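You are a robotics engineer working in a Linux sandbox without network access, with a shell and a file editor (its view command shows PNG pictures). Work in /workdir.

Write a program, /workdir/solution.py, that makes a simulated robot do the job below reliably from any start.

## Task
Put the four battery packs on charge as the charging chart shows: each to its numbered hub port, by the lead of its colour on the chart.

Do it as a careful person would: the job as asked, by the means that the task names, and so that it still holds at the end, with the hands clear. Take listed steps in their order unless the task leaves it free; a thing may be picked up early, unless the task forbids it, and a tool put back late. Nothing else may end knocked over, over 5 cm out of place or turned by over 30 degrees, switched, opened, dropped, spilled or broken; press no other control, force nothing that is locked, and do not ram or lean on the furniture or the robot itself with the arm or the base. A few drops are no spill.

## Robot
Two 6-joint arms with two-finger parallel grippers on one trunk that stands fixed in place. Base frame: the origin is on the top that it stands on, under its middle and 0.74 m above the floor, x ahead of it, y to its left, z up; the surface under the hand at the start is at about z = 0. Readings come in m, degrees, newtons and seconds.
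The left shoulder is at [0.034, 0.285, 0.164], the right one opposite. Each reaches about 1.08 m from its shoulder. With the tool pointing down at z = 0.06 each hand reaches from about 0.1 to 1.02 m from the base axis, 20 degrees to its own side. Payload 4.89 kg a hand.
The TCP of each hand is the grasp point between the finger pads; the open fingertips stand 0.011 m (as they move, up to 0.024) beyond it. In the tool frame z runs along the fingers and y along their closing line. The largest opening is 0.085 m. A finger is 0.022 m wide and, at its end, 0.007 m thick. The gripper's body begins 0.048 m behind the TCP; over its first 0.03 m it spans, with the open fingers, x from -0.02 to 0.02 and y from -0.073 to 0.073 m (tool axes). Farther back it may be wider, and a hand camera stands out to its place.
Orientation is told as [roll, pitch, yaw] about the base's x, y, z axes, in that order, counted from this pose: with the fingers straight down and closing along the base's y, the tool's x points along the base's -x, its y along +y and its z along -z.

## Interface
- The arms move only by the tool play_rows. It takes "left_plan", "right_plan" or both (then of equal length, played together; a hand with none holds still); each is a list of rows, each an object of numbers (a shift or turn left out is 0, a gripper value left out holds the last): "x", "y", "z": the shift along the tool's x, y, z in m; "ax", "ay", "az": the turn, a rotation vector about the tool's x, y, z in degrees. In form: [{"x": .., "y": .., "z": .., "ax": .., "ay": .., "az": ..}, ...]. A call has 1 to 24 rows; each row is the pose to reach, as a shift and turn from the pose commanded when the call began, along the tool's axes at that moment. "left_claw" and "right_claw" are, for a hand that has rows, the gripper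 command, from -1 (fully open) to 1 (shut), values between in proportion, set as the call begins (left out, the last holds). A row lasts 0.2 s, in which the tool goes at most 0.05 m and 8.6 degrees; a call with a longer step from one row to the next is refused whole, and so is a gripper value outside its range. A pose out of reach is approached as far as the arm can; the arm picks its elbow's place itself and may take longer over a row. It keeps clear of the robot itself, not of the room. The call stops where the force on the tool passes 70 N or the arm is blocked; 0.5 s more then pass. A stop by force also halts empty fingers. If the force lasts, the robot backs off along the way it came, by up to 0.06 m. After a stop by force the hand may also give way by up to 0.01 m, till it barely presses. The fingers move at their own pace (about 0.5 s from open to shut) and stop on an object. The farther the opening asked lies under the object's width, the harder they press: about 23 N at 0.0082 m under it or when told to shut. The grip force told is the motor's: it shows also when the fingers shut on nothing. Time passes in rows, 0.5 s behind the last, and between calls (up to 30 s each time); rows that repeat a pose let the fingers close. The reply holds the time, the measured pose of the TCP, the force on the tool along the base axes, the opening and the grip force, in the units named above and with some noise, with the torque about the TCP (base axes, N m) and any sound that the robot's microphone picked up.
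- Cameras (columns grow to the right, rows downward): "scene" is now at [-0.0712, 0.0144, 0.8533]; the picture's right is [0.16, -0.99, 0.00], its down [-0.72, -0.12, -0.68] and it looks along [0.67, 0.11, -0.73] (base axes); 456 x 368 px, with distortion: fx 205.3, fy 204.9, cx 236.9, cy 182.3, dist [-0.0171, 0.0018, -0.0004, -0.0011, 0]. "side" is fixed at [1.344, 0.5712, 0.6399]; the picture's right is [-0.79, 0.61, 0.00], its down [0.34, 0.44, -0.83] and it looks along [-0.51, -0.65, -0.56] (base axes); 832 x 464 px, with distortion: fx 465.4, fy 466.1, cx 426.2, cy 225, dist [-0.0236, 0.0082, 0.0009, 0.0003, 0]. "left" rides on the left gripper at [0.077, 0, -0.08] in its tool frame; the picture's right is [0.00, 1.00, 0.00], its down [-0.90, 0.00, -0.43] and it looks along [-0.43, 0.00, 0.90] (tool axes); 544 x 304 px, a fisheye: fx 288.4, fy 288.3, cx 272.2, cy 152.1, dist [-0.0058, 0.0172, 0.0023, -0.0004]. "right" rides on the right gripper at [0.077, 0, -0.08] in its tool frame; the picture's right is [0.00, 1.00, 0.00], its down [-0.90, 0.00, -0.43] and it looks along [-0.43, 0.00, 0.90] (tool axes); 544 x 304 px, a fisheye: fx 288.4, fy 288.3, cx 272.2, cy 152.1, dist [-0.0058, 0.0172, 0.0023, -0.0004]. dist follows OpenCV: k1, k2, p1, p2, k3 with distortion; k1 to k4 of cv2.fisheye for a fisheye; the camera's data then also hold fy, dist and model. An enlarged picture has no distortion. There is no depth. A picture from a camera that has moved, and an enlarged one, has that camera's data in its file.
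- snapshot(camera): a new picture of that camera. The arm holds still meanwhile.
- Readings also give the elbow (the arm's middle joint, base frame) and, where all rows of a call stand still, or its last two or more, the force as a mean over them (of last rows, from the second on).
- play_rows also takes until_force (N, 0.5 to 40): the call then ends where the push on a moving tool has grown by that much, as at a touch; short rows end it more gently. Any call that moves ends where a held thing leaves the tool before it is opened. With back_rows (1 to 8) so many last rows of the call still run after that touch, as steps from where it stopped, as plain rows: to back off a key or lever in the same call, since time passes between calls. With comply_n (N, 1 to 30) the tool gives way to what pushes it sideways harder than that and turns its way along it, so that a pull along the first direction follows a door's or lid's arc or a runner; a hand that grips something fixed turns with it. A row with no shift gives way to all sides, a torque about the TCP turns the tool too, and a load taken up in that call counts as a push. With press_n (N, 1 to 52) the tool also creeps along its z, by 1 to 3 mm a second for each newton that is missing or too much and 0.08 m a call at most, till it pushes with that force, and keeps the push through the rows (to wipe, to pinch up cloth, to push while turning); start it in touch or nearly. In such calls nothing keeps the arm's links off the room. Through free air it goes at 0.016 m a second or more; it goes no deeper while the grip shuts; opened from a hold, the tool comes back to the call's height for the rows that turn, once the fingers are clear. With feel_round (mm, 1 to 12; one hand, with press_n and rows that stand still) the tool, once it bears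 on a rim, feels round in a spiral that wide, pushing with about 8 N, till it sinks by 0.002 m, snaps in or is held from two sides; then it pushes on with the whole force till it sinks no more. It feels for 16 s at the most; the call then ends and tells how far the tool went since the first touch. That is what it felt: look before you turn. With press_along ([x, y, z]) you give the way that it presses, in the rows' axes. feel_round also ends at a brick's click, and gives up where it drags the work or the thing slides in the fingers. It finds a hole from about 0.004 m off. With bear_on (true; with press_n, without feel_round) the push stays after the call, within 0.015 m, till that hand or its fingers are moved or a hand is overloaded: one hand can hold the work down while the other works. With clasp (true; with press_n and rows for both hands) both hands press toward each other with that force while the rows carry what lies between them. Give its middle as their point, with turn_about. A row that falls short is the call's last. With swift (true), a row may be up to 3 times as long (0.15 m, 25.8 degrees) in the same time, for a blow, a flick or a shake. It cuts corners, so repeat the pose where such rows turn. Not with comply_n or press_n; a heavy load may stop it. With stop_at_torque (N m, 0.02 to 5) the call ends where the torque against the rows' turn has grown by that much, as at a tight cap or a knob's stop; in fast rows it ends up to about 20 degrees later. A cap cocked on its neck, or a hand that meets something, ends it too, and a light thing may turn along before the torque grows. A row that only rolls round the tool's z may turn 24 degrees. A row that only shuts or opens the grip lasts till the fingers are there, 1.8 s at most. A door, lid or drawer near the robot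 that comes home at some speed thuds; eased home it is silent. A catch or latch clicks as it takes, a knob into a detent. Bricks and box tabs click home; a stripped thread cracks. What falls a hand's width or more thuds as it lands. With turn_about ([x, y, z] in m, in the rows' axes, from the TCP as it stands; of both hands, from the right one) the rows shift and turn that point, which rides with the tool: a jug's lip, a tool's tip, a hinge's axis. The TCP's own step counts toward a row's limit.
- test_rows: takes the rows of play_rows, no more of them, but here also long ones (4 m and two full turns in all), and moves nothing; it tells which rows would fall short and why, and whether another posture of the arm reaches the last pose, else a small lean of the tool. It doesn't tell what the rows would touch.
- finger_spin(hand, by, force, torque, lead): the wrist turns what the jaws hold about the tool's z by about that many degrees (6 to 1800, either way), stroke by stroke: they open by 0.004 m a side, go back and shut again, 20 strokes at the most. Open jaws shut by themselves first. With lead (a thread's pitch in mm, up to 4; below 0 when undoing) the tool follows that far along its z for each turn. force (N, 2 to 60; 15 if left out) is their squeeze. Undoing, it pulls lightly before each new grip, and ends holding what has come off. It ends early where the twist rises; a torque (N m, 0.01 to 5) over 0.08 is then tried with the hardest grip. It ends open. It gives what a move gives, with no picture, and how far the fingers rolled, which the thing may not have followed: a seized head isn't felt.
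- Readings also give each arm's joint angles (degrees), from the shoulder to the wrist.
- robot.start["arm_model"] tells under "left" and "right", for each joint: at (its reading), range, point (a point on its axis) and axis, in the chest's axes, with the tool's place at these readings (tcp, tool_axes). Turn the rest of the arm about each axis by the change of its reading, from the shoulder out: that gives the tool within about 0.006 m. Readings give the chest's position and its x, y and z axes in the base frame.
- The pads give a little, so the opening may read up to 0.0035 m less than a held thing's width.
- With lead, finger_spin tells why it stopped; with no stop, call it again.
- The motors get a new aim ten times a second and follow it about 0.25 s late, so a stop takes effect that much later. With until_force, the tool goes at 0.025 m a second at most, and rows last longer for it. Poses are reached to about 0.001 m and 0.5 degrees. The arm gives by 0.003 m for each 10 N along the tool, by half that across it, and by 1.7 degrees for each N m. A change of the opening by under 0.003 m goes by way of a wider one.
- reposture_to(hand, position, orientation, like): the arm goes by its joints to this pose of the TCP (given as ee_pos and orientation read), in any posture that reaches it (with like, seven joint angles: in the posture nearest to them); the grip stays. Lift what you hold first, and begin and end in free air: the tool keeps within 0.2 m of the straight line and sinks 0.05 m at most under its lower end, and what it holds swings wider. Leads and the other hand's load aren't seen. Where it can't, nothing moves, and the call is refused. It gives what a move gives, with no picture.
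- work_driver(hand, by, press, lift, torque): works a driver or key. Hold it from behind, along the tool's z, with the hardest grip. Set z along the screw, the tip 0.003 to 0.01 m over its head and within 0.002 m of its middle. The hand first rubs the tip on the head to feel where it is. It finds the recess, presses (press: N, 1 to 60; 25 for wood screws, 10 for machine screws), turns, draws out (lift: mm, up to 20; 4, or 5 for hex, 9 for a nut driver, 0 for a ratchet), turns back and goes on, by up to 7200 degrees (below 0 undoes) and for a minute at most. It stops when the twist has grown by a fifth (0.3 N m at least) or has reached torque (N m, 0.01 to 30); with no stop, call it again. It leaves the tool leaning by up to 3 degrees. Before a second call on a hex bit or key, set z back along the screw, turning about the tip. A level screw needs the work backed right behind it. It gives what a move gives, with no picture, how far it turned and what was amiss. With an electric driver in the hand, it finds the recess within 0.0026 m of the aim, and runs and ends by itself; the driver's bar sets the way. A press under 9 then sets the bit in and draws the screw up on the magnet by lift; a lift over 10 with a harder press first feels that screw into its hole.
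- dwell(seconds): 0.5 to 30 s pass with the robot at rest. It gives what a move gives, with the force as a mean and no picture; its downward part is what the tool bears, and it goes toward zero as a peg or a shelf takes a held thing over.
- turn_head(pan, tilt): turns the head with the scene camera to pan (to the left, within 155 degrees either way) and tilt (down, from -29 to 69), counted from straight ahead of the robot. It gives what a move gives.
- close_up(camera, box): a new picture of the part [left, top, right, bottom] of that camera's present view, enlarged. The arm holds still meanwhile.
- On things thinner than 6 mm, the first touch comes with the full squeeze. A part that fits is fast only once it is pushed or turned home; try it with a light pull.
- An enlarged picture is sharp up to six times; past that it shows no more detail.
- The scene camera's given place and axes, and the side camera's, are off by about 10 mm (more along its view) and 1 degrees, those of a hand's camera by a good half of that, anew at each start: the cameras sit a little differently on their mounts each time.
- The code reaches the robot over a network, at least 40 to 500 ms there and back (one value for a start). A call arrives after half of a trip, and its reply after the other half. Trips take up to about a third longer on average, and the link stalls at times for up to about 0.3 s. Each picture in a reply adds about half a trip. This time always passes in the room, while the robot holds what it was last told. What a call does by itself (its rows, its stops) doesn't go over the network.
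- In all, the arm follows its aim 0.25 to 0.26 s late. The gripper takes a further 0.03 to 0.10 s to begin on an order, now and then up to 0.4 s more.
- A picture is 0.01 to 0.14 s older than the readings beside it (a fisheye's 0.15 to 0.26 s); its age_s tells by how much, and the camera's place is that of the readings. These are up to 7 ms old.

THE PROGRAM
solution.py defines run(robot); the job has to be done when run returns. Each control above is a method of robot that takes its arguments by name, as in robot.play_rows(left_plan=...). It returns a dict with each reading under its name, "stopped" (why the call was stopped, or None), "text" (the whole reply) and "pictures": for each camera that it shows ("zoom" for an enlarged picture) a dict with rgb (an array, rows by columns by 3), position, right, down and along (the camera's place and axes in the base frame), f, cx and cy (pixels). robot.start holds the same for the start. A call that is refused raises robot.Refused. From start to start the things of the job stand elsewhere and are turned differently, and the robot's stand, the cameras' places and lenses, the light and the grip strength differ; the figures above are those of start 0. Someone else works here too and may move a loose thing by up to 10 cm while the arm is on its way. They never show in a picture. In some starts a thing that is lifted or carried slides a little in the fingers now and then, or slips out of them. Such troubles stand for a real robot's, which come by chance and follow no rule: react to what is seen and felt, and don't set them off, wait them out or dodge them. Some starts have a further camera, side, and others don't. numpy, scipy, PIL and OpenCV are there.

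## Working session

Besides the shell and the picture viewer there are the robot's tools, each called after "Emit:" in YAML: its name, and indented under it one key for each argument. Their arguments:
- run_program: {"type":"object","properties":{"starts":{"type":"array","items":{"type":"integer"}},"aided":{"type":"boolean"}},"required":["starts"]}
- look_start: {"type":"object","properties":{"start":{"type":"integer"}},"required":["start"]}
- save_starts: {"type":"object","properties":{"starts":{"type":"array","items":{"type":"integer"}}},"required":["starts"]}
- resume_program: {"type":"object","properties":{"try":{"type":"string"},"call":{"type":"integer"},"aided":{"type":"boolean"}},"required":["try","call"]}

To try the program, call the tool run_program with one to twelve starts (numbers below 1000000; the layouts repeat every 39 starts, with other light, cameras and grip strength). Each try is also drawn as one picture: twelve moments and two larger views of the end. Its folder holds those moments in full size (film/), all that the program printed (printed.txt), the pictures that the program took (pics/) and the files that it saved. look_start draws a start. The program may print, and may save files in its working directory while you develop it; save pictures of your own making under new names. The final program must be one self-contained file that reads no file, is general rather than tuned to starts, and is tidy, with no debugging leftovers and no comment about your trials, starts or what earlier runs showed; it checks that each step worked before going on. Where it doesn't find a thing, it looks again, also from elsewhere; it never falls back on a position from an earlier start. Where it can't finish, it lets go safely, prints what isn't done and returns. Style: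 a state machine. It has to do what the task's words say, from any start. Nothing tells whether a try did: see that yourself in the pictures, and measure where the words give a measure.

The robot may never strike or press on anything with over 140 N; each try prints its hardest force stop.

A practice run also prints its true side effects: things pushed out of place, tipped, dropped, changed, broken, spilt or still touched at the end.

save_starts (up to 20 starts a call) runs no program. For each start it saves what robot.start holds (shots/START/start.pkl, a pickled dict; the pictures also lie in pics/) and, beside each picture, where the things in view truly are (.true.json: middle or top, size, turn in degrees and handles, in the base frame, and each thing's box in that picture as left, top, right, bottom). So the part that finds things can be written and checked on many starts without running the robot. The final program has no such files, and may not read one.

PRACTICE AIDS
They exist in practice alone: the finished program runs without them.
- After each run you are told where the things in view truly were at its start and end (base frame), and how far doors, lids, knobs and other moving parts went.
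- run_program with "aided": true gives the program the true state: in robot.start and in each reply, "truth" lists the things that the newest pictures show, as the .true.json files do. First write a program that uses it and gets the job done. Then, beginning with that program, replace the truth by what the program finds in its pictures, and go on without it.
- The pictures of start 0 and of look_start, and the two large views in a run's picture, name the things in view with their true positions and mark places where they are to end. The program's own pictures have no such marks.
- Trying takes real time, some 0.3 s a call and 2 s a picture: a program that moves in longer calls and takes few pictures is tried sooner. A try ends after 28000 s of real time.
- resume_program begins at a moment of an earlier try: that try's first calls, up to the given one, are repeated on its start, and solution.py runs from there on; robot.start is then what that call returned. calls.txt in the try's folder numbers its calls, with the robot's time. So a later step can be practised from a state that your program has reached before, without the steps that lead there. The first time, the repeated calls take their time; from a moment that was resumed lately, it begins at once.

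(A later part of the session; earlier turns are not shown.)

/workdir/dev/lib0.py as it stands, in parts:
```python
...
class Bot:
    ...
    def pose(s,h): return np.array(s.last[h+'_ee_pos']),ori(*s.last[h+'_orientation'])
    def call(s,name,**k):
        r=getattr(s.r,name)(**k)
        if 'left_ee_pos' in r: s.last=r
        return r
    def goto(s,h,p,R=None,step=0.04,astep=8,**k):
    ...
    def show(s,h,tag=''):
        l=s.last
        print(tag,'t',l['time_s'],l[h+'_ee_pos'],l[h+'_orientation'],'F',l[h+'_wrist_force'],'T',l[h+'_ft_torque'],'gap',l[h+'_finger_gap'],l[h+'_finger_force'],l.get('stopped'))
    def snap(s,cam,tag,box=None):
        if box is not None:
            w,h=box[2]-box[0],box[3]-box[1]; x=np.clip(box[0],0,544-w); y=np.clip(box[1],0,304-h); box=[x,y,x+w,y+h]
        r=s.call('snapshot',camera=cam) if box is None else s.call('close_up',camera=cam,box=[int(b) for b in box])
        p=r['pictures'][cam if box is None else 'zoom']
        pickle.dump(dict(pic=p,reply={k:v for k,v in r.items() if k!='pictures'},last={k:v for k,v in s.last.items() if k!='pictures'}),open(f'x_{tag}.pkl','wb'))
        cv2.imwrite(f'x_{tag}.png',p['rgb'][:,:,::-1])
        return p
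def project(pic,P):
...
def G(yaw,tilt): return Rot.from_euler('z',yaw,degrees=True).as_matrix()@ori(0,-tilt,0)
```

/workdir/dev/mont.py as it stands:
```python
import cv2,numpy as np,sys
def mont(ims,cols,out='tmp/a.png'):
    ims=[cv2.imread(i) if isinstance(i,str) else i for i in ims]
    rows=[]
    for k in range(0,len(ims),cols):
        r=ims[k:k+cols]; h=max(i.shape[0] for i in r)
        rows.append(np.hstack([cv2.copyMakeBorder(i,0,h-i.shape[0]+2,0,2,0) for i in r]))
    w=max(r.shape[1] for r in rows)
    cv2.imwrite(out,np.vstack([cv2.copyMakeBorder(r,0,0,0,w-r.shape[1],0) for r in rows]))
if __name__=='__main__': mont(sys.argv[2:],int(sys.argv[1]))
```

View /workdir/tmp/a.png

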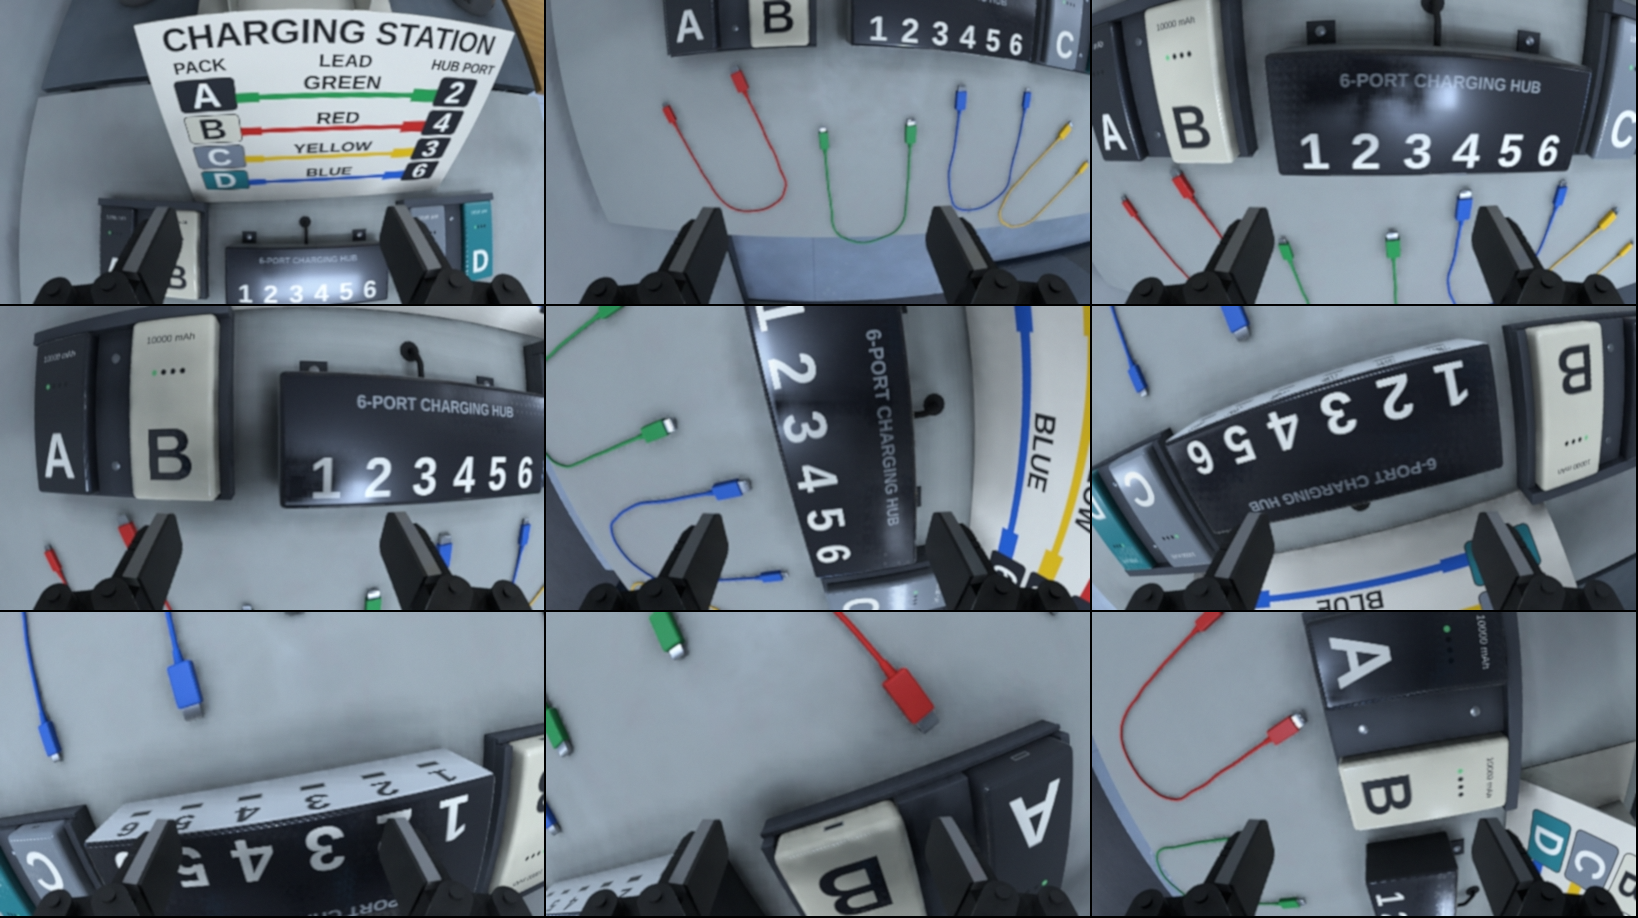

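```bash
cd /workdir; find / -iname "*.ttf" -o -iname "*.otf" 2>/dev/null | head; cat > dev/cal.py <<'E'
import numpy as np,cv2,pickle,sys
from scipy.spatial.transform import Rotation as Rot
from scipy.optimize import least_squares
sys.path.insert(0,'dev')
from lib0 import project
from mont import mont
np.set_printoptions(precision=4,suppress=True,linewidth=200)
def P(t,run='005_start0'): return pickle.load(open(f'runs/{run}/x_{t}.pkl','rb'))['pic']
def fix(p,m):
    q=dict(p); R=np.array([p['right'],p['down'],p['along']]).T
    U,_,V=np.linalg.svd(R); R=U@V
    q['position']=p['position']+R@m[:3]; R=R@Rot.from_rotvec(m[3:]).as_matrix()
    q['right'],q['down'],q['along']=R.T; return q
def warp(p,o,u,v,w,h,res):
    a,b=np.meshgrid(np.arange(round(w/res))*res-w/2,np.arange(round(h/res))*res-h/2)
    Q=np.array(o)+a[...,None]*np.array(u)+b[...,None]*np.array(v)
    uv=project(p,Q.reshape(-1,3)).reshape(*a.shape,2).astype('f4')
    return cv2.remap(np.ascontiguousarray(p['rgb'][:,:,::-1]),uv[...,0],uv[...,1],cv2.INTER_CUBIC),Q
if __name__=='__main__':
  for h in('right','left'):
    tags='2 3 4 5 6 70 71 8 9'.split()
    pics=[P(h+t) for t in tags]
    m=np.zeros(6)
    for rnd in range(2):
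        sift=cv2.SIFT_create(contrastThreshold=0.02); F=[]
        for p in pics:
            im,Q=warp(fix(p,m),(0.68,-0.05,0.05),(0,1,0),(1,0,0),0.75,0.14,0.0005)
            k,d=sift.detectAndCompute(cv2.cvtColor(im,cv2.COLOR_BGR2GRAY),None)
            xy=np.array([q.pt for q in k])-0.25
            X=np.c_[0.68+xy[:,1]*0.0005-0.07,-0.05+xy[:,0]*0.0005-0.375,np.full(len(xy),0.05)]
            F.append((X,project(fix(p,m),X),d))
        M=[]
        for i in range(len(pics)):
            for j in range(i):
                for a,b in cv2.BFMatcher().knnMatch(F[i][2],F[j][2],k=2):
                    if a.distance<0.7*b.distance and np.linalg.norm(F[i][0][a.queryIdx]-F[j][0][a.trainIdx])<0.02:
                        M.append((i,j,a.queryIdx,a.trainIdx))
        loc=[]
        for p,f in zip(pics,F):
            q=fix(p,m); loc.append((f[0]-q['position'])@np.array([q['right'],q['down'],q['along']]).T)
        def res(m):
            qs=[fix(p,m) for p in pics]; D=[l@np.array([q['right'],q['down'],q['along']]) for l,q in zip(loc,qs)]
            a=np.array([D[i][k] for i,j,k,l in M]); b=np.array([D[j][l] for i,j,k,l in M]); o=np.array([qs[i]['position']-qs[j]['position'] for i,j,k,l in M])
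            n=np.cross(a,b); n/=np.linalg.norm(n,axis=1)[:,None]
            return (n*o).sum(1)*1000
        s=least_squares(res,m,loss='cauchy',f_scale=0.3,x_scale=0.001); m=s.x
        print(h,len(M),m[:3]*1000,np.degrees(m[3:]),np.median(abs(s.fun)))
    np.save(f'tmp/m_{h}.npy',m)
E
python3 dev/cal.py
```

```text
right 919 [-1.4284  0.4207  2.3027] [-0.1007 -0.9368  0.4122] 0.17597073773672067
right 1019 [-1.4529  0.2819  2.4334] [-0.1317 -0.9359  0.4199] 0.17882270422496083
left 1353 [ 0.2707  2.9204 -4.7487] [ 0.6541  0.3553 -0.0281] 0.13833985472834856
left 1230 [ 0.2812  2.7837 -4.8024] [ 0.6121  0.3531 -0.0271] 0.13345059292898265
```

```bash
cd /workdir; cat > tmp/t.py <<'E'
import sys; sys.path.insert(0,'dev')
from cal import *
M={h:np.load(f'tmp/m_{h}.npy') for h in('left','right')}
def Q(h,t): return fix(P(h+t),M[h])
def sweep(pa,pb,o,u,v,w,h,n,rng):
    best=[]
    for d in rng:
        a=warp(pa,np.array(o)+d*np.array(n),u,v,w,h,0.0002)[0]; b=warp(pb,np.array(o)+d*np.array(n),u,v,w,h,0.0002)[0]
        best.append(cv2.matchTemplate(a,b,cv2.TM_CCOEFF_NORMED)[0,0])
    i=np.argmax(best); return round(float(np.dot(o,n)+rng[i]),4),round(float(best[i]),3)
rng=np.arange(-0.012,0.012,0.0001)
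for h in M:
    for a,b in(('2','5'),('3','4'),('2','4')):
        print(h,'hub top',sweep(Q(h,a),Q(h,b),(0.71,-0.05,0.055),(0,1,0),(1,0,0),0.1,0.03,(0,0,1),rng))
    y=-0.25 if h=='right' else 0.15
    print(h,'pack top',sweep(Q(h,'8'),Q(h,'9'),(0.69,y,0.041),(0,1,0),(1,0,0),0.05,0.05,(0,0,1),rng))
print('hub face',sweep(Q('right','6z1'),Q('left','6z1'),(0.73,-0.05,0.035),(0,1,0),(0,0,-1),0.05,0.03,(1,0,0),rng))
ims=[]
def grid(im,Qs,ia,ib):
    im=im.copy()
    for ax,i in((1,ia),(0,ib)):
        c=Qs[0,:,i] if ax==1 else Qs[:,0,i]
        k=np.nonzero(np.diff(np.floor(c/0.01+1e-6)))[0]
        for j in k:
            val=round((c[j]+c[j+1])/2,2)
            if ax==1: cv2.line(im,(j+1,0),(j+1,8),(0,0,255)); (round(val*100)%2==0) and cv2.putText(im,'%g'%val,(j-10,20),0,0.35,(0,255,255))
            else: cv2.line(im,(0,j+1),(8,j+1),(0,0,255)); cv2.putText(im,'%g'%val,(10,j+4),0,0.35,(0,255,255))
    return im
ims.append(grid(*warp(Q('left','2'),(0.69,-0.05,0.056),(0,1,0),(1,0,0),0.26,0.11,0.0004),1,0))
ims.append(grid(*warp(Q('left','9'),(0.665,0.205,0.041),(0,1,0),(1,0,0),0.24,0.17,0.0004),1,0))
ims.append(grid(*warp(Q('left','6z1'),(0.73,-0.05,0.03),(0,1,0),(0,0,-1),0.065,0.065,0.00015),1,2))
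ims.append(grid(*warp(Q('right','7z1'),(0.73,-0.36,0.03),(0,1,0),(0,0,-1),0.05,0.04,0.00015),1,2))
ims.append(grid(*warp(Q('left','7z1'),(0.73,0.26,0.03),(0,1,0),(0,0,-1),0.05,0.04,0.00015),1,2))
cv2.imwrite('tmp/b.png',np.hstack([cv2.copyMakeBorder(i,0,433-i.shape[0],0,2,0) for i in ims[2:]]))
cv2.imwrite('tmp/c.png',np.hstack([cv2.copyMakeBorder(i,0,433-i.shape[0],0,2,0) for i in ims[:2]]))
mont(['tmp/c.png','tmp/b.png'],1)
E
python3 tmp/t.py
```

```text
left hub top (0.0604, 0.989)
left hub top (0.0603, 0.97)
left hub top (0.0607, 0.98)
left pack top (0.0419, 0.92)
right hub top (0.0596, 0.969)
right hub top (0.0587, 0.969)
right hub top (0.0599, 0.927)
right pack top (0.0411, 0.787)
hub face (0.7416, 0.864)
```

View /workdir/tmp/a.png

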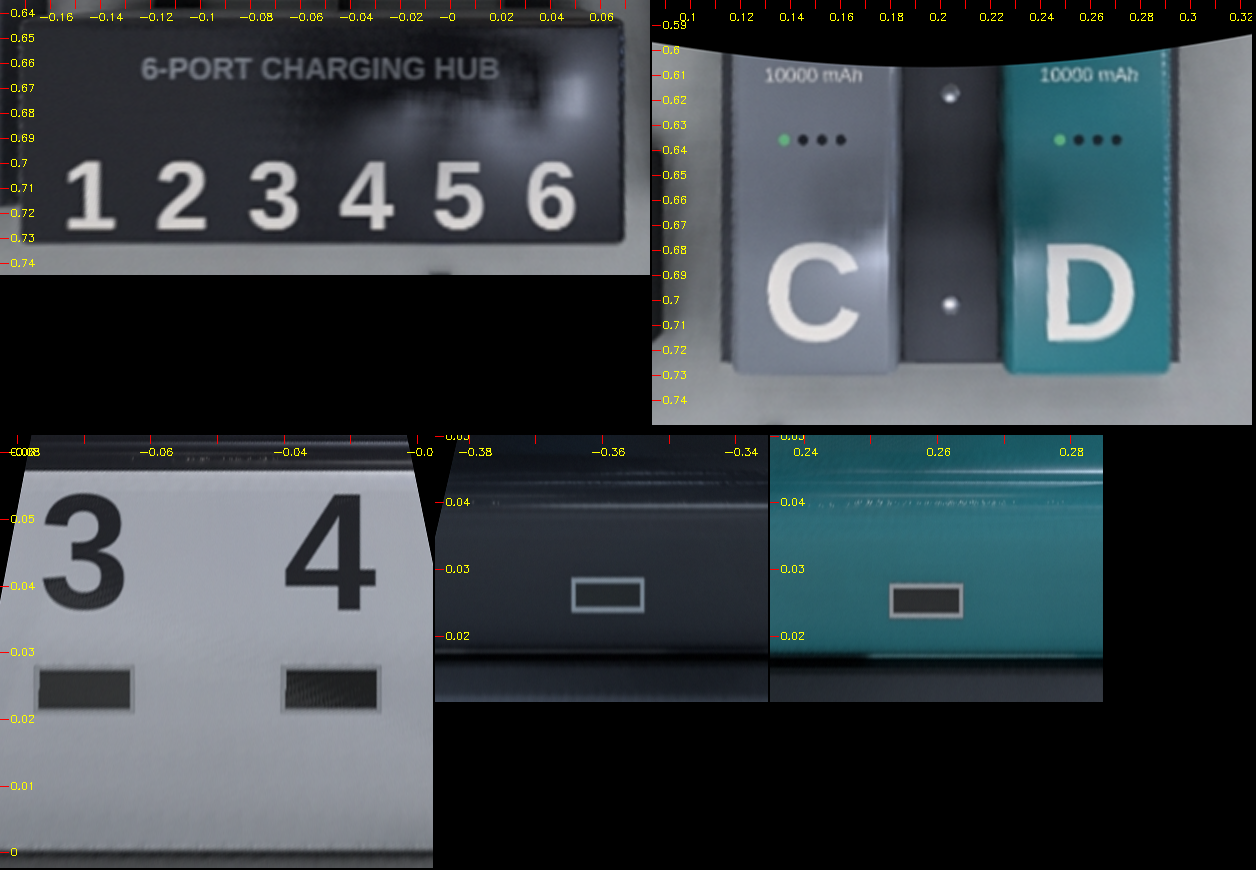

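```bash
cd /workdir; cat > dev/e1.py <<'E'
def run(robot):
    b=Bot(robot); h='left'
    def rel(dw,n=1,hold=0,**k):
        p0,Ra=b.pose(h); d=Ra.T@np.array(dw)
        rows=[dict(zip('xyz',map(float,d*(i+1)/n))) for i in range(n)]
        return b.call('play_rows',**{h+'_plan':rows+rows[-1:]*hold},**k)
    b.goto(h,[0.75,0.1,0.15],G(3,10)); b.show(h,'a')
    for i in range(4): rel([0,0,0]); b.show(h,'still')
    for i in range(4): rel([0.001,0,0]); b.show(h,'+x1')
    for i in range(4): rel([-0.001,0,0]); b.show(h,'-x1')
    for i in range(6): rel([0,0.02*(-1)**i,0],2); b.show(h,'y20')
    for i in range(4): rel([0,0.02*(-1)**i,0],2,3); b.show(h,'y20hold')
    for c in(-0.5,0,0.2,0.4,0.6,0.8,0.3):
        rel([0,0,0],left_claw=c); b.show(h,'claw%g'%c)
    def grab(c,yaw,back):
        a=np.array([np.cos(np.radians(yaw)),np.sin(np.radians(yaw)),0])
        R=G(yaw,10); g=np.array(c)+back*a
        b.goto(h,g-R[:,2]*0.02+[0,0,0.03],R,left_claw=0.3); b.goto(h,g-R[:,2]*0.02+[0,0,0.02],R); b.show(h,'above')
        r=rel([0,0,-0.025],10,until_force=3); b.show(h,'touch')
        rel([0,0,0.002]); b.show(h,'up')
        rel([0,0,0],left_claw=1); b.show(h,'shut')
        rel([0,0,0.03],2); b.show(h,'lift')
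        b.snap(h,'held%d'%b.n,[222,170,322,270]); b.n+=1
        print([t for t in b.last['truth'] if 'blue plug' in t['name']])
    grab([0.801,-0.003,0.0045],3,0.009)
    b.goto(h,[0.775,0.04,0.045],G(0,10)); b.show(h,'pre')
    b.snap(h,'pre')
    r=rel([0,0,0]); b.show(h,'pre'); print([t for t in r['truth'] if 'blue plug' in t['name']])
    r=rel([-0.035,0,0],20,until_force=12); b.show(h,'push'); print([l for l in r['text'].split('\n') if not l.startswith(('left','right','chest','head'))])
    b.snap(h,'pushed')
    r=rel([0,0,0]); b.show(h,'pushed'); print([t for t in r['truth'] if 'blue plug' in t['name']])
E
cat dev/lib0.py dev/e1.py > solution.py
```

```text
(no output)
```

Emit:
run_program:
  starts: [0]
  aided: true

```text
start 0: the program ran to its end; ended at 51 s after 43 calls; force stops 0; side effects: cs lead blue large is still touched; picture: runs/006_start0/film.png
truly, at the start (base frame, m): green lead middle [0.982, -0.126, 0.002]; large green plug middle [0.853, -0.075, 0.005], turned 95.0 degrees; small green plug middle [0.864, -0.199, 0.004], turned 95.0 degrees; red lead middle [0.914, -0.327, 0.002]; large red plug middle [0.777, -0.31, 0.005], turned 110.0 degrees; small red plug middle [0.82, -0.427, 0.004], turned 110.0 degrees; yellow lead middle [0.978, 0.205, 0.002]; large yellow plug middle [0.843, 0.233, 0.005], turned 52.0 degrees; small yellow plug middle [0.92, 0.33, 0.004], turned 52.0 degrees; blue lead middle [0.92, 0.066, 0.002]; large blue plug middle [0.801, -0.003, 0.005], turned 93.0 degrees; small blue plug middle [0.794, 0.12, 0.004], turned 93.0 degrees; battery pack middle [0.66, 0.15, 0.028], turned 90.0 degrees; charging chart middle [0.471, -0.021, 0.133], turned 92.0 degrees; battery pack middle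 [0.66, 0.26, 0.028], turned 90.0 degrees; battery pack middle [0.66, -0.25, 0.028], turned 90.0 degrees
truly, at the end (base frame, m): green lead middle [0.982, -0.126, 0.002]; large green plug middle [0.853, -0.075, 0.005], turned 95.0 degrees; small green plug middle [0.864, -0.199, 0.004], turned 95.0 degrees; red lead middle [0.914, -0.327, 0.002]; large red plug middle [0.777, -0.31, 0.005], turned 110.0 degrees; small red plug middle [0.82, -0.427, 0.004], turned 110.0 degrees; yellow lead middle [0.978, 0.205, 0.002]; large yellow plug middle [0.843, 0.233, 0.005], turned 52.0 degrees; small yellow plug middle [0.92, 0.33, 0.004], turned 52.0 degrees; blue lead middle [0.896, 0.074, 0.006]; large blue plug middle [0.753, 0.041, 0.022], turned 90.0 degrees; small blue plug middle [0.794, 0.12, 0.004], turned 94.0 degrees; battery pack middle [0.66, 0.15, 0.028], turned 90.0 degrees; battery pack middle [0.66, 0.26, 0.028], turned 90.0 degrees; charging chart middle [0.471, -0.021, 0.133], turned 92.0 degrees; battery pack middle [0.66, -0.25, 0.028], turned 90.0 degrees
-0.4, 0.1] T [-0.01, 0.0, -0.04] gap 0.0297 0.1 None
above t 36.6 [0.8061, -0.0018, 0.0441] [-0.1, -10.1, 3.2] F [0.5, -0.4, -0.7] T [-0.04, 0.02, -0.03] gap 0.0297 0.1 None
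touch t 39.4 [0.8059, -0.0022, 0.025] [0.0, -10.1, 3.1] F [-0.1, 0.0, 0.4] T [-0.02, -0.01, -0.02] gap 0.0297 0.1 stopped in row 10 (left hand): the force on the tool changed by as much as was asked; the commanded pose now lies on the row's line, as far along as the tool got
up t 40.2 [0.8056, -0.002, 0.0261] [-0.1, -10.2, 3.2] F [-0.2, -0.6, 0.0] T [-0.01, -0.01, 0.01] gap 0.0297 0.1 None
shut t 41.7 [0.8054, -0.0022, 0.0272] [-0.1, -10.2, 3.2] F [-0.8, 0.1, 0.9] T [-0.04, 0.01, -0.04] gap 0.0163 22.9 None
lift t 42.8 [0.8059, -0.0022, 0.057] [-0.1, -10.2, 3.2] F [-0.3, 0.5, 0.3] T [-0.01, 0.03, -0.01] gap 0.0163 22.4 None
[{'name': 'large blue plug', 'centre': [0.801, -0.002, 0.035], 'size': [0.016, 0.009, 0.046], 'yaw': 92.0, 'tilt': 90, 'foot_top_z': [0.03, 0.039]}, {'name': 'small blue plug', 'centre': [0.794, 0.12, 0.004], 'size': [0.013, 0.009, 0.042], 'yaw': 93.0, 'tilt': 90, 'foot_top_z': [0.0, 0.009]}]
pre t 44.4 [0.7747, 0.0418, 0.0433] [0.2, -9.9, -0.2] F [-0.1, 0.4, 0.6] T [-0.01, 0.01, 0.01] gap 0.0163 22.5 None
pre t 45.6 [0.7747, 0.0418, 0.0432] [0.2, -9.9, -0.3] F [-0.4, -0.1, -0.2] T [-0.02, 0.01, 0.01] gap 0.0163 23.0 None
[{'name': 'large blue plug', 'centre': [0.77, 0.042, 0.021], 'size': [0.016, 0.009, 0.046], 'yaw': 89.0, 'tilt': 90, 'foot_top_z': [0.016, 0.026]}, {'name': 'small blue plug', 'centre': [0.794, 0.12, 0.004], 'size': [0.013, 0.009, 0.042], 'yaw': 93.0, 'tilt': 90, 'foot_top_z': [0.0, 0.009]}]
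push t 49.2 [0.7573, 0.0408, 0.0447] [-0.2, -10.4, 0.1] F [2.2, -0.2, -0.5] T [-0.02, -0.03, 0.02] gap 0.0163 23.0 stopped in row 14 (left hand): the force on the tool changed by as much as was asked; the commanded pose now lies on the row's line, as far along as the tool got
['time_s: 49.2', "stopped in row 14 (left hand): the force on the tool changed by as much as was asked; the commanded pose now lies on the row's line, as far along as the tool got"]
pushed t 50.4 [0.7573, 0.0409, 0.0445] [-0.2, -10.1, 0.1] F [4.4, 0.3, -0.4] T [0.0, -0.08, -0.03] gap 0.0163 22.6 None
[{'name': 'large blue plug', 'centre': [0.753, 0.041, 0.022], 'size': [0.016, 0.009, 0.046], 'yaw': 90.0, 'tilt': 90, 'foot_top_z': [0.017, 0.027]}, {'name': 'small blue plug', 'centre': [0.794, 0.12, 0.004], 'size': [0.013, 0.009, 0.042], 'yaw': 94.0, 'tilt': 90, 'foot_top_z': [0.0, 0.009]}]
```

```bash
cd /workdir; R=runs/006_start0; head -31 $R/printed.txt | cut -c1-130 | sed 's/F \[.*gap/gap/'; python3 dev/mont.py 3 $R/x_held0.png $R/x_pre.png $R/x_pushed.png
```

```text
a t 2.2 [0.7511, 0.0969, 0.1481] [0.1, -9.8, 2.8] gap 0.0851 0.0 None
still t 3.2 [0.7507, 0.0971, 0.1481] [0.0, -9.9, 2.8] gap 0.0851 0.0 None
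still t 4.1 [0.7507, 0.0971, 0.1481] [0.0, -9.9, 2.8] gap 0.0851 0.1 None
still t 5.0 [0.7507, 0.0971, 0.1481] [0.0, -9.9, 2.8] gap 0.0851 0.0 None
still t 5.9 [0.7507, 0.0971, 0.1481] [0.0, -9.9, 2.8] gap 0.0851 0.0 None
+x1 t 6.8 [0.7518, 0.0982, 0.1493] [0.0, -9.9, 2.8] gap 0.0851 0.0 None
+x1 t 7.7 [0.7526, 0.0985, 0.1492] [0.0, -9.9, 2.8] gap 0.0851 0.1 None
+x1 t 8.6 [0.7538, 0.0987, 0.1492] [0.0, -9.9, 2.8] gap 0.0851 0.0 None
+x1 t 9.5 [0.7537, 0.0987, 0.1492] [0.0, -9.9, 2.8] gap 0.0851 0.0 None
-x1 t 10.4 [0.7523, 0.0996, 0.1493] [0.0, -10.0, 2.8] gap 0.0851 0.0 None
-x1 t 11.3 [0.7514, 0.0992, 0.1492] [0.0, -9.9, 2.8] gap 0.0851 0.0 None
-x1 t 12.2 [0.7506, 0.1, 0.149] [0.0, -9.9, 2.8] gap 0.0851 0.1 None
-x1 t 13.1 [0.7494, 0.0996, 0.1488] [0.0, -10.0, 2.8] gap 0.0851 0.1 None
y20 t 14.2 [0.7497, 0.1207, 0.1492] [-0.1, -10.0, 2.8] gap 0.0851 0.0 None
y20 t 15.3 [0.7493, 0.0995, 0.15] [0.0, -9.9, 2.8] gap 0.0851 0.0 None
y20 t 16.4 [0.7488, 0.1195, 0.1498] [-0.1, -10.0, 2.8] gap 0.0851 0.0 None
y20 t 17.5 [0.749, 0.0987, 0.1508] [0.0, -9.9, 2.8] gap 0.0851 0.0 None
y20 t 18.8 [0.75, 0.1201, 0.1498] [0.0, -9.9, 2.8] gap 0.0851 0.0 None
y20 t 19.9 [0.7508, 0.1006, 0.1491] [0.0, -9.9, 2.8] gap 0.0851 0.1 None
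y20hold t 21.6 [0.7501, 0.1207, 0.1494] [0.0, -9.9, 2.8] gap 0.0851 0.0 None
y20hold t 23.3 [0.7507, 0.1005, 0.1497] [0.0, -9.9, 2.8] gap 0.0851 0.0 None
y20hold t 25.0 [0.7505, 0.1211, 0.1515] [0.0, -9.9, 2.8] gap 0.0851 0.1 None
y20hold t 26.7 [0.7508, 0.1019, 0.1508] [0.0, -9.9, 2.8] gap 0.0851 0.0 None
claw-0.5 t 27.8 [0.7508, 0.1019, 0.1508] [0.0, -9.9, 2.8] gap 0.0642 0.1 None
claw0 t 28.9 [0.7508, 0.1019, 0.1508] [0.0, -9.9, 2.8] gap 0.0425 0.0 None
claw0.2 t 29.8 [0.7508, 0.1019, 0.1508] [0.0, -9.9, 2.8] gap 0.0347 0.1 None
claw0.4 t 30.9 [0.7508, 0.1019, 0.1508] [0.0, -9.9, 2.8] gap 0.0254 0.1 None
claw0.6 t 32.0 [0.7508, 0.1019, 0.1508] [0.0, -9.9, 2.8] gap 0.0173 0.1 None
claw0.8 t 33.1 [0.7508, 0.1019, 0.1508] [0.0, -9.9, 2.8] gap 0.0083 0.1 None
claw0.3 t 34.2 [0.7508, 0.1019, 0.1508] [0.0, -9.9, 2.8] gap 0.0297 0.1 None
above t 36.6 [0.8061, -0.0018, 0.0441] [-0.1, -10.1, 3.2] gap 0.0297 0.1 None
```

View /workdir/tmp/a.png

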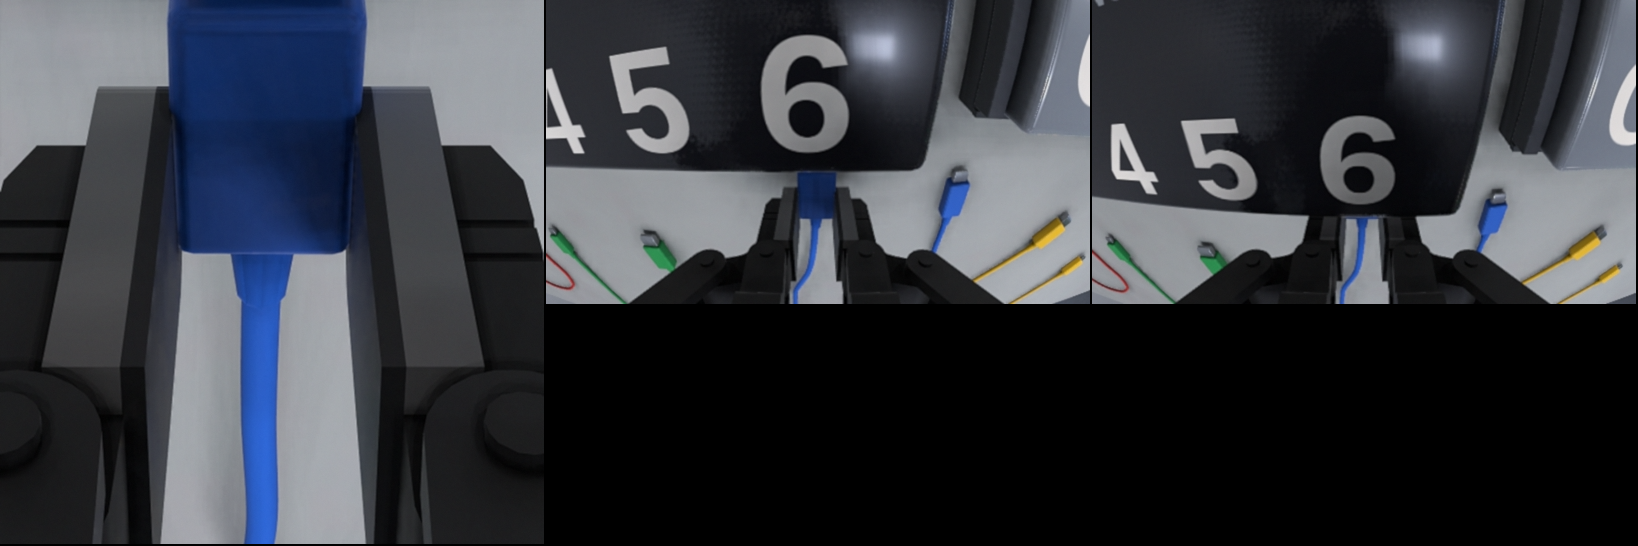

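```bash
cd /workdir; tail -3 runs/006_start0/calls.txt; cat >> dev/lib0.py <<'E'
def rel(b,h,dw,n=1,hold=0,**k):
    p0,Ra=b.pose(h); d=Ra.T@np.array(dw)
    rows=[dict(zip('xyz',map(float,d*(i+1)/n))) for i in range(n)]
    return b.call('play_rows',**{h+'_plan':rows+rows[-1:]*hold},**k)
def extra(r): return [l for l in r['text'].split('\n') if not l.startswith(('left','right','chest','head','time_s','stopped in'))]
def tr(r,name): return [(t['name'][:7],t['centre'],t.get('yaw'),t.get('tilt')) for t in r.get('truth',[]) if name in t['name']]
E
cat > dev/e1.py <<'E'
def run(robot):
    b=Bot(robot); h='left'
    def sh(tag):
        l=b.last; print(tag,l[h+'_ee_pos'],l[h+'_orientation'],'F',l[h+'_wrist_force'],l[h+'_ft_torque'],bool(l['stopped']),extra(l),tr(l,'large blue'))
    b.snap(h,'s')
    rel(b,h,[0.004,0,0.0025]); sh('back')
    for i in range(12):
        rel(b,h,[-0.002,0,0],1,2); sh('step')
        if b.last[h+'_wrist_force'][0]>22: break
    b.snap(h,'in')
    for i in range(10):
        rel(b,h,[0.002,0,0],1,2); sh('pull')
    r=rel(b,h,[0.004,0,0]); sh('out')
    r=rel(b,h,[-0.03,0,0],20,until_force=20); sh('push')
    rel(b,h,[0,0,0],left_claw=0.45); sh('open')
    rel(b,h,[0,0,0.05],2); sh('up')
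    b.goto(h,[0.76,0.04,0.09],G(0,-15)); b.snap(h,'after')
    rel(b,h,[0,0,0]); sh('end')
E
cat dev/lib0.py dev/e1.py > solution.py
```

```text
41 49.2 s play_rows
42 49.4 s snapshot
43 50.4 s play_rows
```

Emit:
resume_program:
  try: "006_start0"
  call: 43
  aided: true

```text
start 0: the program ran to its end; ended at 88 s after 31 calls; force stops 0; side effects: none; picture: runs/007_start0/film.png
truly, at the start (base frame, m): green lead middle [0.982, -0.126, 0.002]; large green plug middle [0.853, -0.075, 0.005], turned 95.0 degrees; small green plug middle [0.864, -0.199, 0.004], turned 95.0 degrees; red lead middle [0.914, -0.327, 0.002]; large red plug middle [0.777, -0.31, 0.005], turned 110.0 degrees; small red plug middle [0.82, -0.427, 0.004], turned 110.0 degrees; yellow lead middle [0.978, 0.205, 0.002]; large yellow plug middle [0.843, 0.233, 0.005], turned 52.0 degrees; small yellow plug middle [0.92, 0.33, 0.004], turned 52.0 degrees; blue lead middle [0.92, 0.066, 0.002]; large blue plug middle [0.801, -0.003, 0.005], turned 93.0 degrees; small blue plug middle [0.794, 0.12, 0.004], turned 93.0 degrees; battery pack middle [0.66, 0.15, 0.028], turned 90.0 degrees; charging chart middle [0.471, -0.021, 0.133], turned 92.0 degrees; battery pack middle [0.66, 0.26, 0.028], turned 90.0 degrees; battery pack middle [0.66, -0.25, 0.028], turned 90.0 degrees
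truly, at the end (base frame, m): green lead middle [0.982, -0.126, 0.002]; large green plug middle [0.853, -0.075, 0.005], turned 95.0 degrees; small green plug middle [0.864, -0.199, 0.004], turned 95.0 degrees; red lead middle [0.914, -0.327, 0.002]; large red plug middle [0.777, -0.31, 0.005], turned 110.0 degrees; small red plug middle [0.82, -0.427, 0.004], turned 110.0 degrees; yellow lead middle [0.978, 0.205, 0.002]; large yellow plug middle [0.843, 0.233, 0.005], turned 52.0 degrees; small yellow plug middle [0.92, 0.33, 0.004], turned 52.0 degrees; blue lead middle [0.89, 0.071, 0.006]; large blue plug middle [0.744, 0.04, 0.027], turned 90.0 degrees; small blue plug middle [0.794, 0.12, 0.004], turned 94.0 degrees; battery pack middle [0.66, 0.15, 0.028], turned 90.0 degrees; battery pack middle [0.66, 0.26, 0.028], turned 90.0 degrees; charging chart middle [0.471, -0.021, 0.133], turned 92.0 degrees; battery pack middle [0.66, -0.25, 0.028], turned 90.0 degrees
 0.06] False [] [('large b', [0.744, 0.04, 0.028], 90.0, 91)]
step [0.7486, 0.0405, 0.0493] [-0.2, -11.3, 0.1] F [21.3, -3.0, -0.6] [-0.07, -0.49, 0.0] False [] [('large b', [0.744, 0.04, 0.028], 90.0, 91)]
step [0.7469, 0.0405, 0.0494] [-0.2, -11.4, 0.1] F [23.0, -1.3, 1.7] [-0.05, -0.48, -0.02] False [] [('large b', [0.744, 0.04, 0.028], 90.0, 91)]
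pull [0.747, 0.0403, 0.0492] [0.0, -10.9, 0.0] F [14.4, 1.4, 1.4] [0.02, -0.28, -0.05] False [] [('large b', [0.744, 0.04, 0.028], 90.0, 91)]
pull [0.7472, 0.0403, 0.0491] [0.0, -10.5, -0.1] F [8.3, -0.2, 1.6] [0.01, -0.23, -0.02] False [] [('large b', [0.744, 0.04, 0.028], 90.0, 92)]
pull [0.7474, 0.0403, 0.0489] [0.0, -10.1, -0.1] F [3.5, 0.6, 2.2] [0.04, -0.02, -0.02] False [] [('large b', [0.744, 0.04, 0.027], 90.0, 92)]
pull [0.7475, 0.0402, 0.0485] [-0.1, -9.9, 0.0] F [0.3, -1.5, 4.2] [-0.02, 0.04, 0.08] False [] [('large b', [0.744, 0.04, 0.027], 90.0, 92)]
pull [0.7477, 0.0401, 0.0484] [0.0, -9.6, -0.1] F [-3.0, -0.1, 5.1] [-0.02, 0.15, -0.02] False [] [('large b', [0.744, 0.04, 0.027], 90.0, 92)]
pull [0.749, 0.0405, 0.0484] [0.0, -9.3, -0.2] F [-8.3, 0.5, 6.0] [0.02, 0.33, 0.0] False [] [('large b', [0.745, 0.04, 0.027], 90.0, 93)]
pull [0.7507, 0.0398, 0.0481] [0.0, -9.3, -0.2] F [-7.0, 0.4, 6.4] [-0.01, 0.29, -0.01] False [] [('large b', [0.747, 0.04, 0.027], 90.0, 93)]
pull [0.7556, 0.0397, 0.0484] [0.0, -9.8, -0.1] F [-1.4, 0.5, 2.0] [-0.01, 0.09, 0.02] False ['heard: pop'] [('large b', [0.752, 0.04, 0.027], 90.0, 92)]
pull [0.7569, 0.0397, 0.047] [0.0, -9.9, -0.1] F [0.2, 0.3, -0.1] [-0.02, 0.02, 0.0] False [] [('large b', [0.753, 0.04, 0.026], 90.0, 92)]
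pull [0.758, 0.0402, 0.0471] [0.0, -9.9, -0.1] F [0.1, 0.1, -0.3] [-0.04, 0.02, 0.01] False [] [('large b', [0.754, 0.04, 0.026], 90.0, 92)]
out [0.7628, 0.04, 0.0471] [0.0, -9.8, -0.1] F [-0.1, -0.1, 0.1] [0.0, -0.02, 0.0] False [] [('large b', [0.759, 0.04, 0.026], 90.0, 92)]
push [0.7472, 0.0403, 0.0481] [-0.3, -10.7, 0.1] F [-0.2, -0.3, 1.1] [0.04, -0.02, 0.0] True ['heard: snap'] [('large b', [0.744, 0.04, 0.027], 90.0, 93)]
open [0.747, 0.0402, 0.0468] [0.2, -10.1, 0.0] F [0.0, -0.2, -0.6] [0.03, -0.03, 0.02] False [] [('large b', [0.744, 0.04, 0.027], 90.0, 93)]
up [0.7485, 0.0408, 0.0963] [0.1, -10.1, 0.0] F [0.4, 0.2, -0.5] [0.0, 0.03, 0.01] False [] [('large b', [0.744, 0.04, 0.027], 90.0, 93)]
end [0.7596, 0.0414, 0.0901] [-0.3, 15.3, 0.0] F [-0.8, -0.3, -0.3] [0.01, 0.0, -0.01] False [] [('large b', [0.744, 0.04, 0.027], 90.0, 93)]
```

```bash
cd /workdir; R=runs/007_start0; head -9 $R/printed.txt | cut -c1-200; python3 dev/mont.py 3 $R/x_in.png $R/x_after.png
```

```text
back [0.7609, 0.0412, 0.0464] [0.2, -9.8, -0.2] F [0.5, -0.5, 0.1] [0.02, -0.02, 0.0] False [] [('large b', [0.756, 0.041, 0.025], 90.0, 90)]
step [0.759, 0.0405, 0.0466] [0.2, -9.8, -0.2] F [0.3, -1.0, 0.7] [0.03, -0.01, 0.03] False [] [('large b', [0.754, 0.041, 0.025], 90.0, 90)]
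step [0.7581, 0.0412, 0.0466] [0.1, -10.1, -0.1] F [3.8, -1.4, -0.8] [-0.04, -0.09, 0.02] False [] [('large b', [0.753, 0.041, 0.025], 90.0, 90)]
step [0.7567, 0.0411, 0.0484] [-0.2, -10.1, 0.1] F [3.1, -4.0, 1.1] [-0.08, -0.05, 0.1] False [] [('large b', [0.751, 0.041, 0.027], 90.0, 92)]
step [0.7556, 0.0408, 0.0486] [-0.2, -10.3, 0.1] F [6.3, -3.0, 1.5] [-0.06, -0.11, 0.05] False [] [('large b', [0.75, 0.041, 0.027], 90.0, 92)]
step [0.7539, 0.0406, 0.0486] [-0.2, -10.4, 0.1] F [8.0, -3.1, 0.5] [-0.07, -0.16, 0.08] False [] [('large b', [0.749, 0.04, 0.027], 90.0, 92)]
step [0.7531, 0.0406, 0.0488] [-0.2, -10.5, 0.1] F [11.1, -1.7, 0.1] [-0.05, -0.2, 0.02] False [] [('large b', [0.748, 0.04, 0.027], 90.0, 92)]
step [0.7508, 0.0406, 0.0485] [-0.2, -10.4, 0.1] F [8.3, -2.9, 0.6] [-0.06, -0.17, 0.05] False [] [('large b', [0.746, 0.04, 0.027], 90.0, 92)]
step [0.749, 0.0405, 0.0487] [-0.3, -10.4, 0.1] F [8.6, -3.6, 1.5] [-0.09, -0.17, 0.07] False ['heard: snap'] [('large b', [0.744, 0.04, 0.027], 90.0, 92)]
```

View /workdir/tmp/a.png

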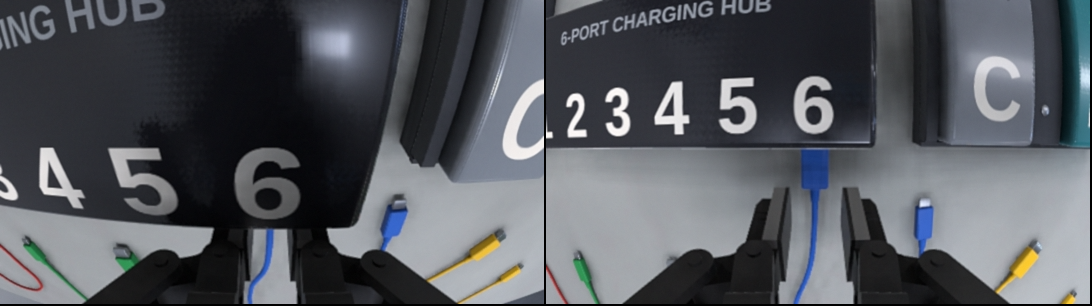

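```bash
cd /workdir; cat > dev/e1.py <<'E'
def run(robot):
    b=Bot(robot); h='right'
    def sh(tag):
        l=b.last; print(tag,l[h+'_ee_pos'],l[h+'_orientation'],'F',l[h+'_wrist_force'],l[h+'_ft_torque'],l[h+'_finger_gap'],l['stopped'],extra(l))
    b.goto('left',[0.62,0.4,0.36],G(0,0))
    b.goto(h,[0.45,-0.15,0.47],G(0,0))
    b.goto(h,[0.25,-0.08,0.47],G(0,-20)); b.call('dwell',seconds=0.5); sh('look'); print(b.last['right_joint angles']); b.snap(h,'a')
    R=Rot.from_euler('y',30,degrees=True).as_matrix()@G(90,0)
    top=np.array([0.235,-0.05,0.262])
    b.goto(h,top-R[:,2]*0.10,R); b.call('dwell',seconds=0.5); sh('above'); print(b.last['right_joint angles']); b.snap(h,'b')
    b.goto(h,top+R[:,2]*0.012,R,left_claw=None) if 0 else b.goto(h,top+R[:,2]*0.012,R); sh('at'); b.snap(h,'c')
    for c in (0.4,0.7,1):
        rel(b,h,[0,0,0],right_claw=c); sh('claw')
    b.snap(h,'d'); b.snap('scene','s0')
    for i in range(4):
        rel(b,h,[0,0.03,0],3); sh('slide')
    b.snap('scene','s1'); b.snap('side','t1')
    rel(b,h,[0,-0.12,0],12); sh('back')
    rel(b,h,[0,0,0],right_claw=0); sh('open')
    b.goto(h,top-R[:,2]*0.10,R)
    b.goto(h,[0.25,-0.08,0.47],G(0,-20),right_claw=-1); b.call('dwell',seconds=0.5); b.snap(h,'e')
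E
cat dev/lib0.py dev/e1.py > solution.py
```

```text
(no output)
```

Emit:
run_program:
  starts: [0]
  aided: true

```text
start 0: the program ran to its end; ended at 34 s after 27 calls; force stops 0; side effects: none; picture: runs/008_start0/film.png
truly, at the start (base frame, m): green lead middle [0.982, -0.126, 0.002]; large green plug middle [0.853, -0.075, 0.005], turned 95.0 degrees; small green plug middle [0.864, -0.199, 0.004], turned 95.0 degrees; red lead middle [0.914, -0.327, 0.002]; large red plug middle [0.777, -0.31, 0.005], turned 110.0 degrees; small red plug middle [0.82, -0.427, 0.004], turned 110.0 degrees; yellow lead middle [0.978, 0.205, 0.002]; large yellow plug middle [0.843, 0.233, 0.005], turned 52.0 degrees; small yellow plug middle [0.92, 0.33, 0.004], turned 52.0 degrees; blue lead middle [0.92, 0.066, 0.002]; large blue plug middle [0.801, -0.003, 0.005], turned 93.0 degrees; small blue plug middle [0.794, 0.12, 0.004], turned 93.0 degrees; battery pack middle [0.66, 0.15, 0.028], turned 90.0 degrees; charging chart middle [0.471, -0.021, 0.133], turned 92.0 degrees; battery pack middle [0.66, 0.26, 0.028], turned 90.0 degrees; battery pack middle [0.66, -0.25, 0.028], turned 90.0 degrees
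truly, at the end (base frame, m): green lead middle [0.982, -0.126, 0.002]; large green plug middle [0.853, -0.075, 0.005], turned 95.0 degrees; small green plug middle [0.864, -0.199, 0.004], turned 95.0 degrees; red lead middle [0.914, -0.327, 0.002]; large red plug middle [0.777, -0.31, 0.005], turned 110.0 degrees; small red plug middle [0.82, -0.427, 0.004], turned 110.0 degrees; yellow lead middle [0.978, 0.205, 0.002]; large yellow plug middle [0.843, 0.233, 0.005], turned 52.0 degrees; small yellow plug middle [0.92, 0.33, 0.004], turned 52.0 degrees; blue lead middle [0.92, 0.066, 0.002]; large blue plug middle [0.801, -0.003, 0.005], turned 93.0 degrees; small blue plug middle [0.794, 0.12, 0.004], turned 93.0 degrees; battery pack middle [0.66, 0.26, 0.028], turned 90.0 degrees; leaflet middle [0.185, -0.057, 0.133], turned -89.0 degrees; battery pack middle [0.66, 0.15, 0.028], turned 90.0 degrees
truly, parts that move: brown snack box left back ear turns from 90 (shut) to 0 (open) degrees: 0 at the start, 0 to 0 on the way, 0 at the end; brown snack box left side turns from 90 (shut) to 0 (open) degrees: 0 at the start, 0 to 0 on the way, 0 at the end
look [0.2506, -0.0802, 0.4687] [0.1, 19.9, 0.0] F [-0.1, -0.6, -0.5] [-0.02, 0.0, 0.0] 0.0852 None []
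[33.3, -6.5, 0.0, 75.7, 52.5, 79.1, 31.7]
above [0.2846, -0.0512, 0.351] [30.3, -0.1, 89.8] F [0.2, 0.3, -0.6] [-0.01, 0.0, 0.02] 0.0852 None []
[31.4, 0.9, 0.0, 86.8, 61.3, 74.7, -62.1]
at [0.2256, -0.0476, 0.2489] [30.1, 0.0, 90.4] F [-0.3, -0.2, -0.3] [-0.02, 0.03, 0.02] 0.0852 None []
claw [0.2259, -0.0475, 0.2491] [29.9, -0.1, 90.4] F [0.5, 0.6, -0.4] [0.0, 0.01, -0.04] 0.0255 None []
claw [0.2259, -0.0475, 0.249] [29.9, -0.1, 90.4] F [0.5, -0.8, -0.2] [0.0, 0.0, -0.01] 0.0127 None []
claw [0.2263, -0.0473, 0.2489] [30.0, 0.0, 90.3] F [-1.0, -0.8, 0.5] [-0.01, 0.01, -0.05] 0.0027 None []
slide [0.2269, -0.0189, 0.2502] [29.9, 0.1, 90.4] F [1.9, -0.4, 0.2] [-0.06, -0.03, 0.05] 0.0027 None []
slide [0.2274, 0.0099, 0.25] [29.9, 0.0, 90.4] F [0.5, -0.2, -0.4] [-0.04, -0.04, 0.07] 0.0027 None []
slide [0.2272, 0.0403, 0.2494] [29.9, 0.0, 90.5] F [1.7, -1.0, -0.1] [-0.08, -0.02, 0.08] 0.0027 None []
slide [0.2302, 0.0683, 0.2534] [29.9, 0.9, 90.2] F [3.2, -10.1, 4.7] [-0.35, 0.01, -0.07] 0.0033 None ['the left upper arm leant on something, up to 14 N']
back [0.2281, -0.05, 0.2497] [30.0, 0.1, 90.2] F [0.3, 0.7, -2.6] [0.16, -0.13, -0.01] 0.0029 None ['the left upper arm leant on something, up to 8 N']
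open [0.2279, -0.0499, 0.2498] [29.9, 0.1, 90.3] F [-0.9, -0.1, -0.2] [0.0, -0.01, -0.01] 0.0425 None []
```

```bash
cd /workdir; R=runs/008_start0; python3 -c "
import cv2
cv2.imwrite('tmp/b.png',cv2.imread('$R/x_t1.png')[0:304,288:832])"; python3 dev/mont.py 3 $R/x_a.png $R/x_e.png $R/x_d.png  $R/x_s1.png tmp/b.png
```

```text
(no output)
```

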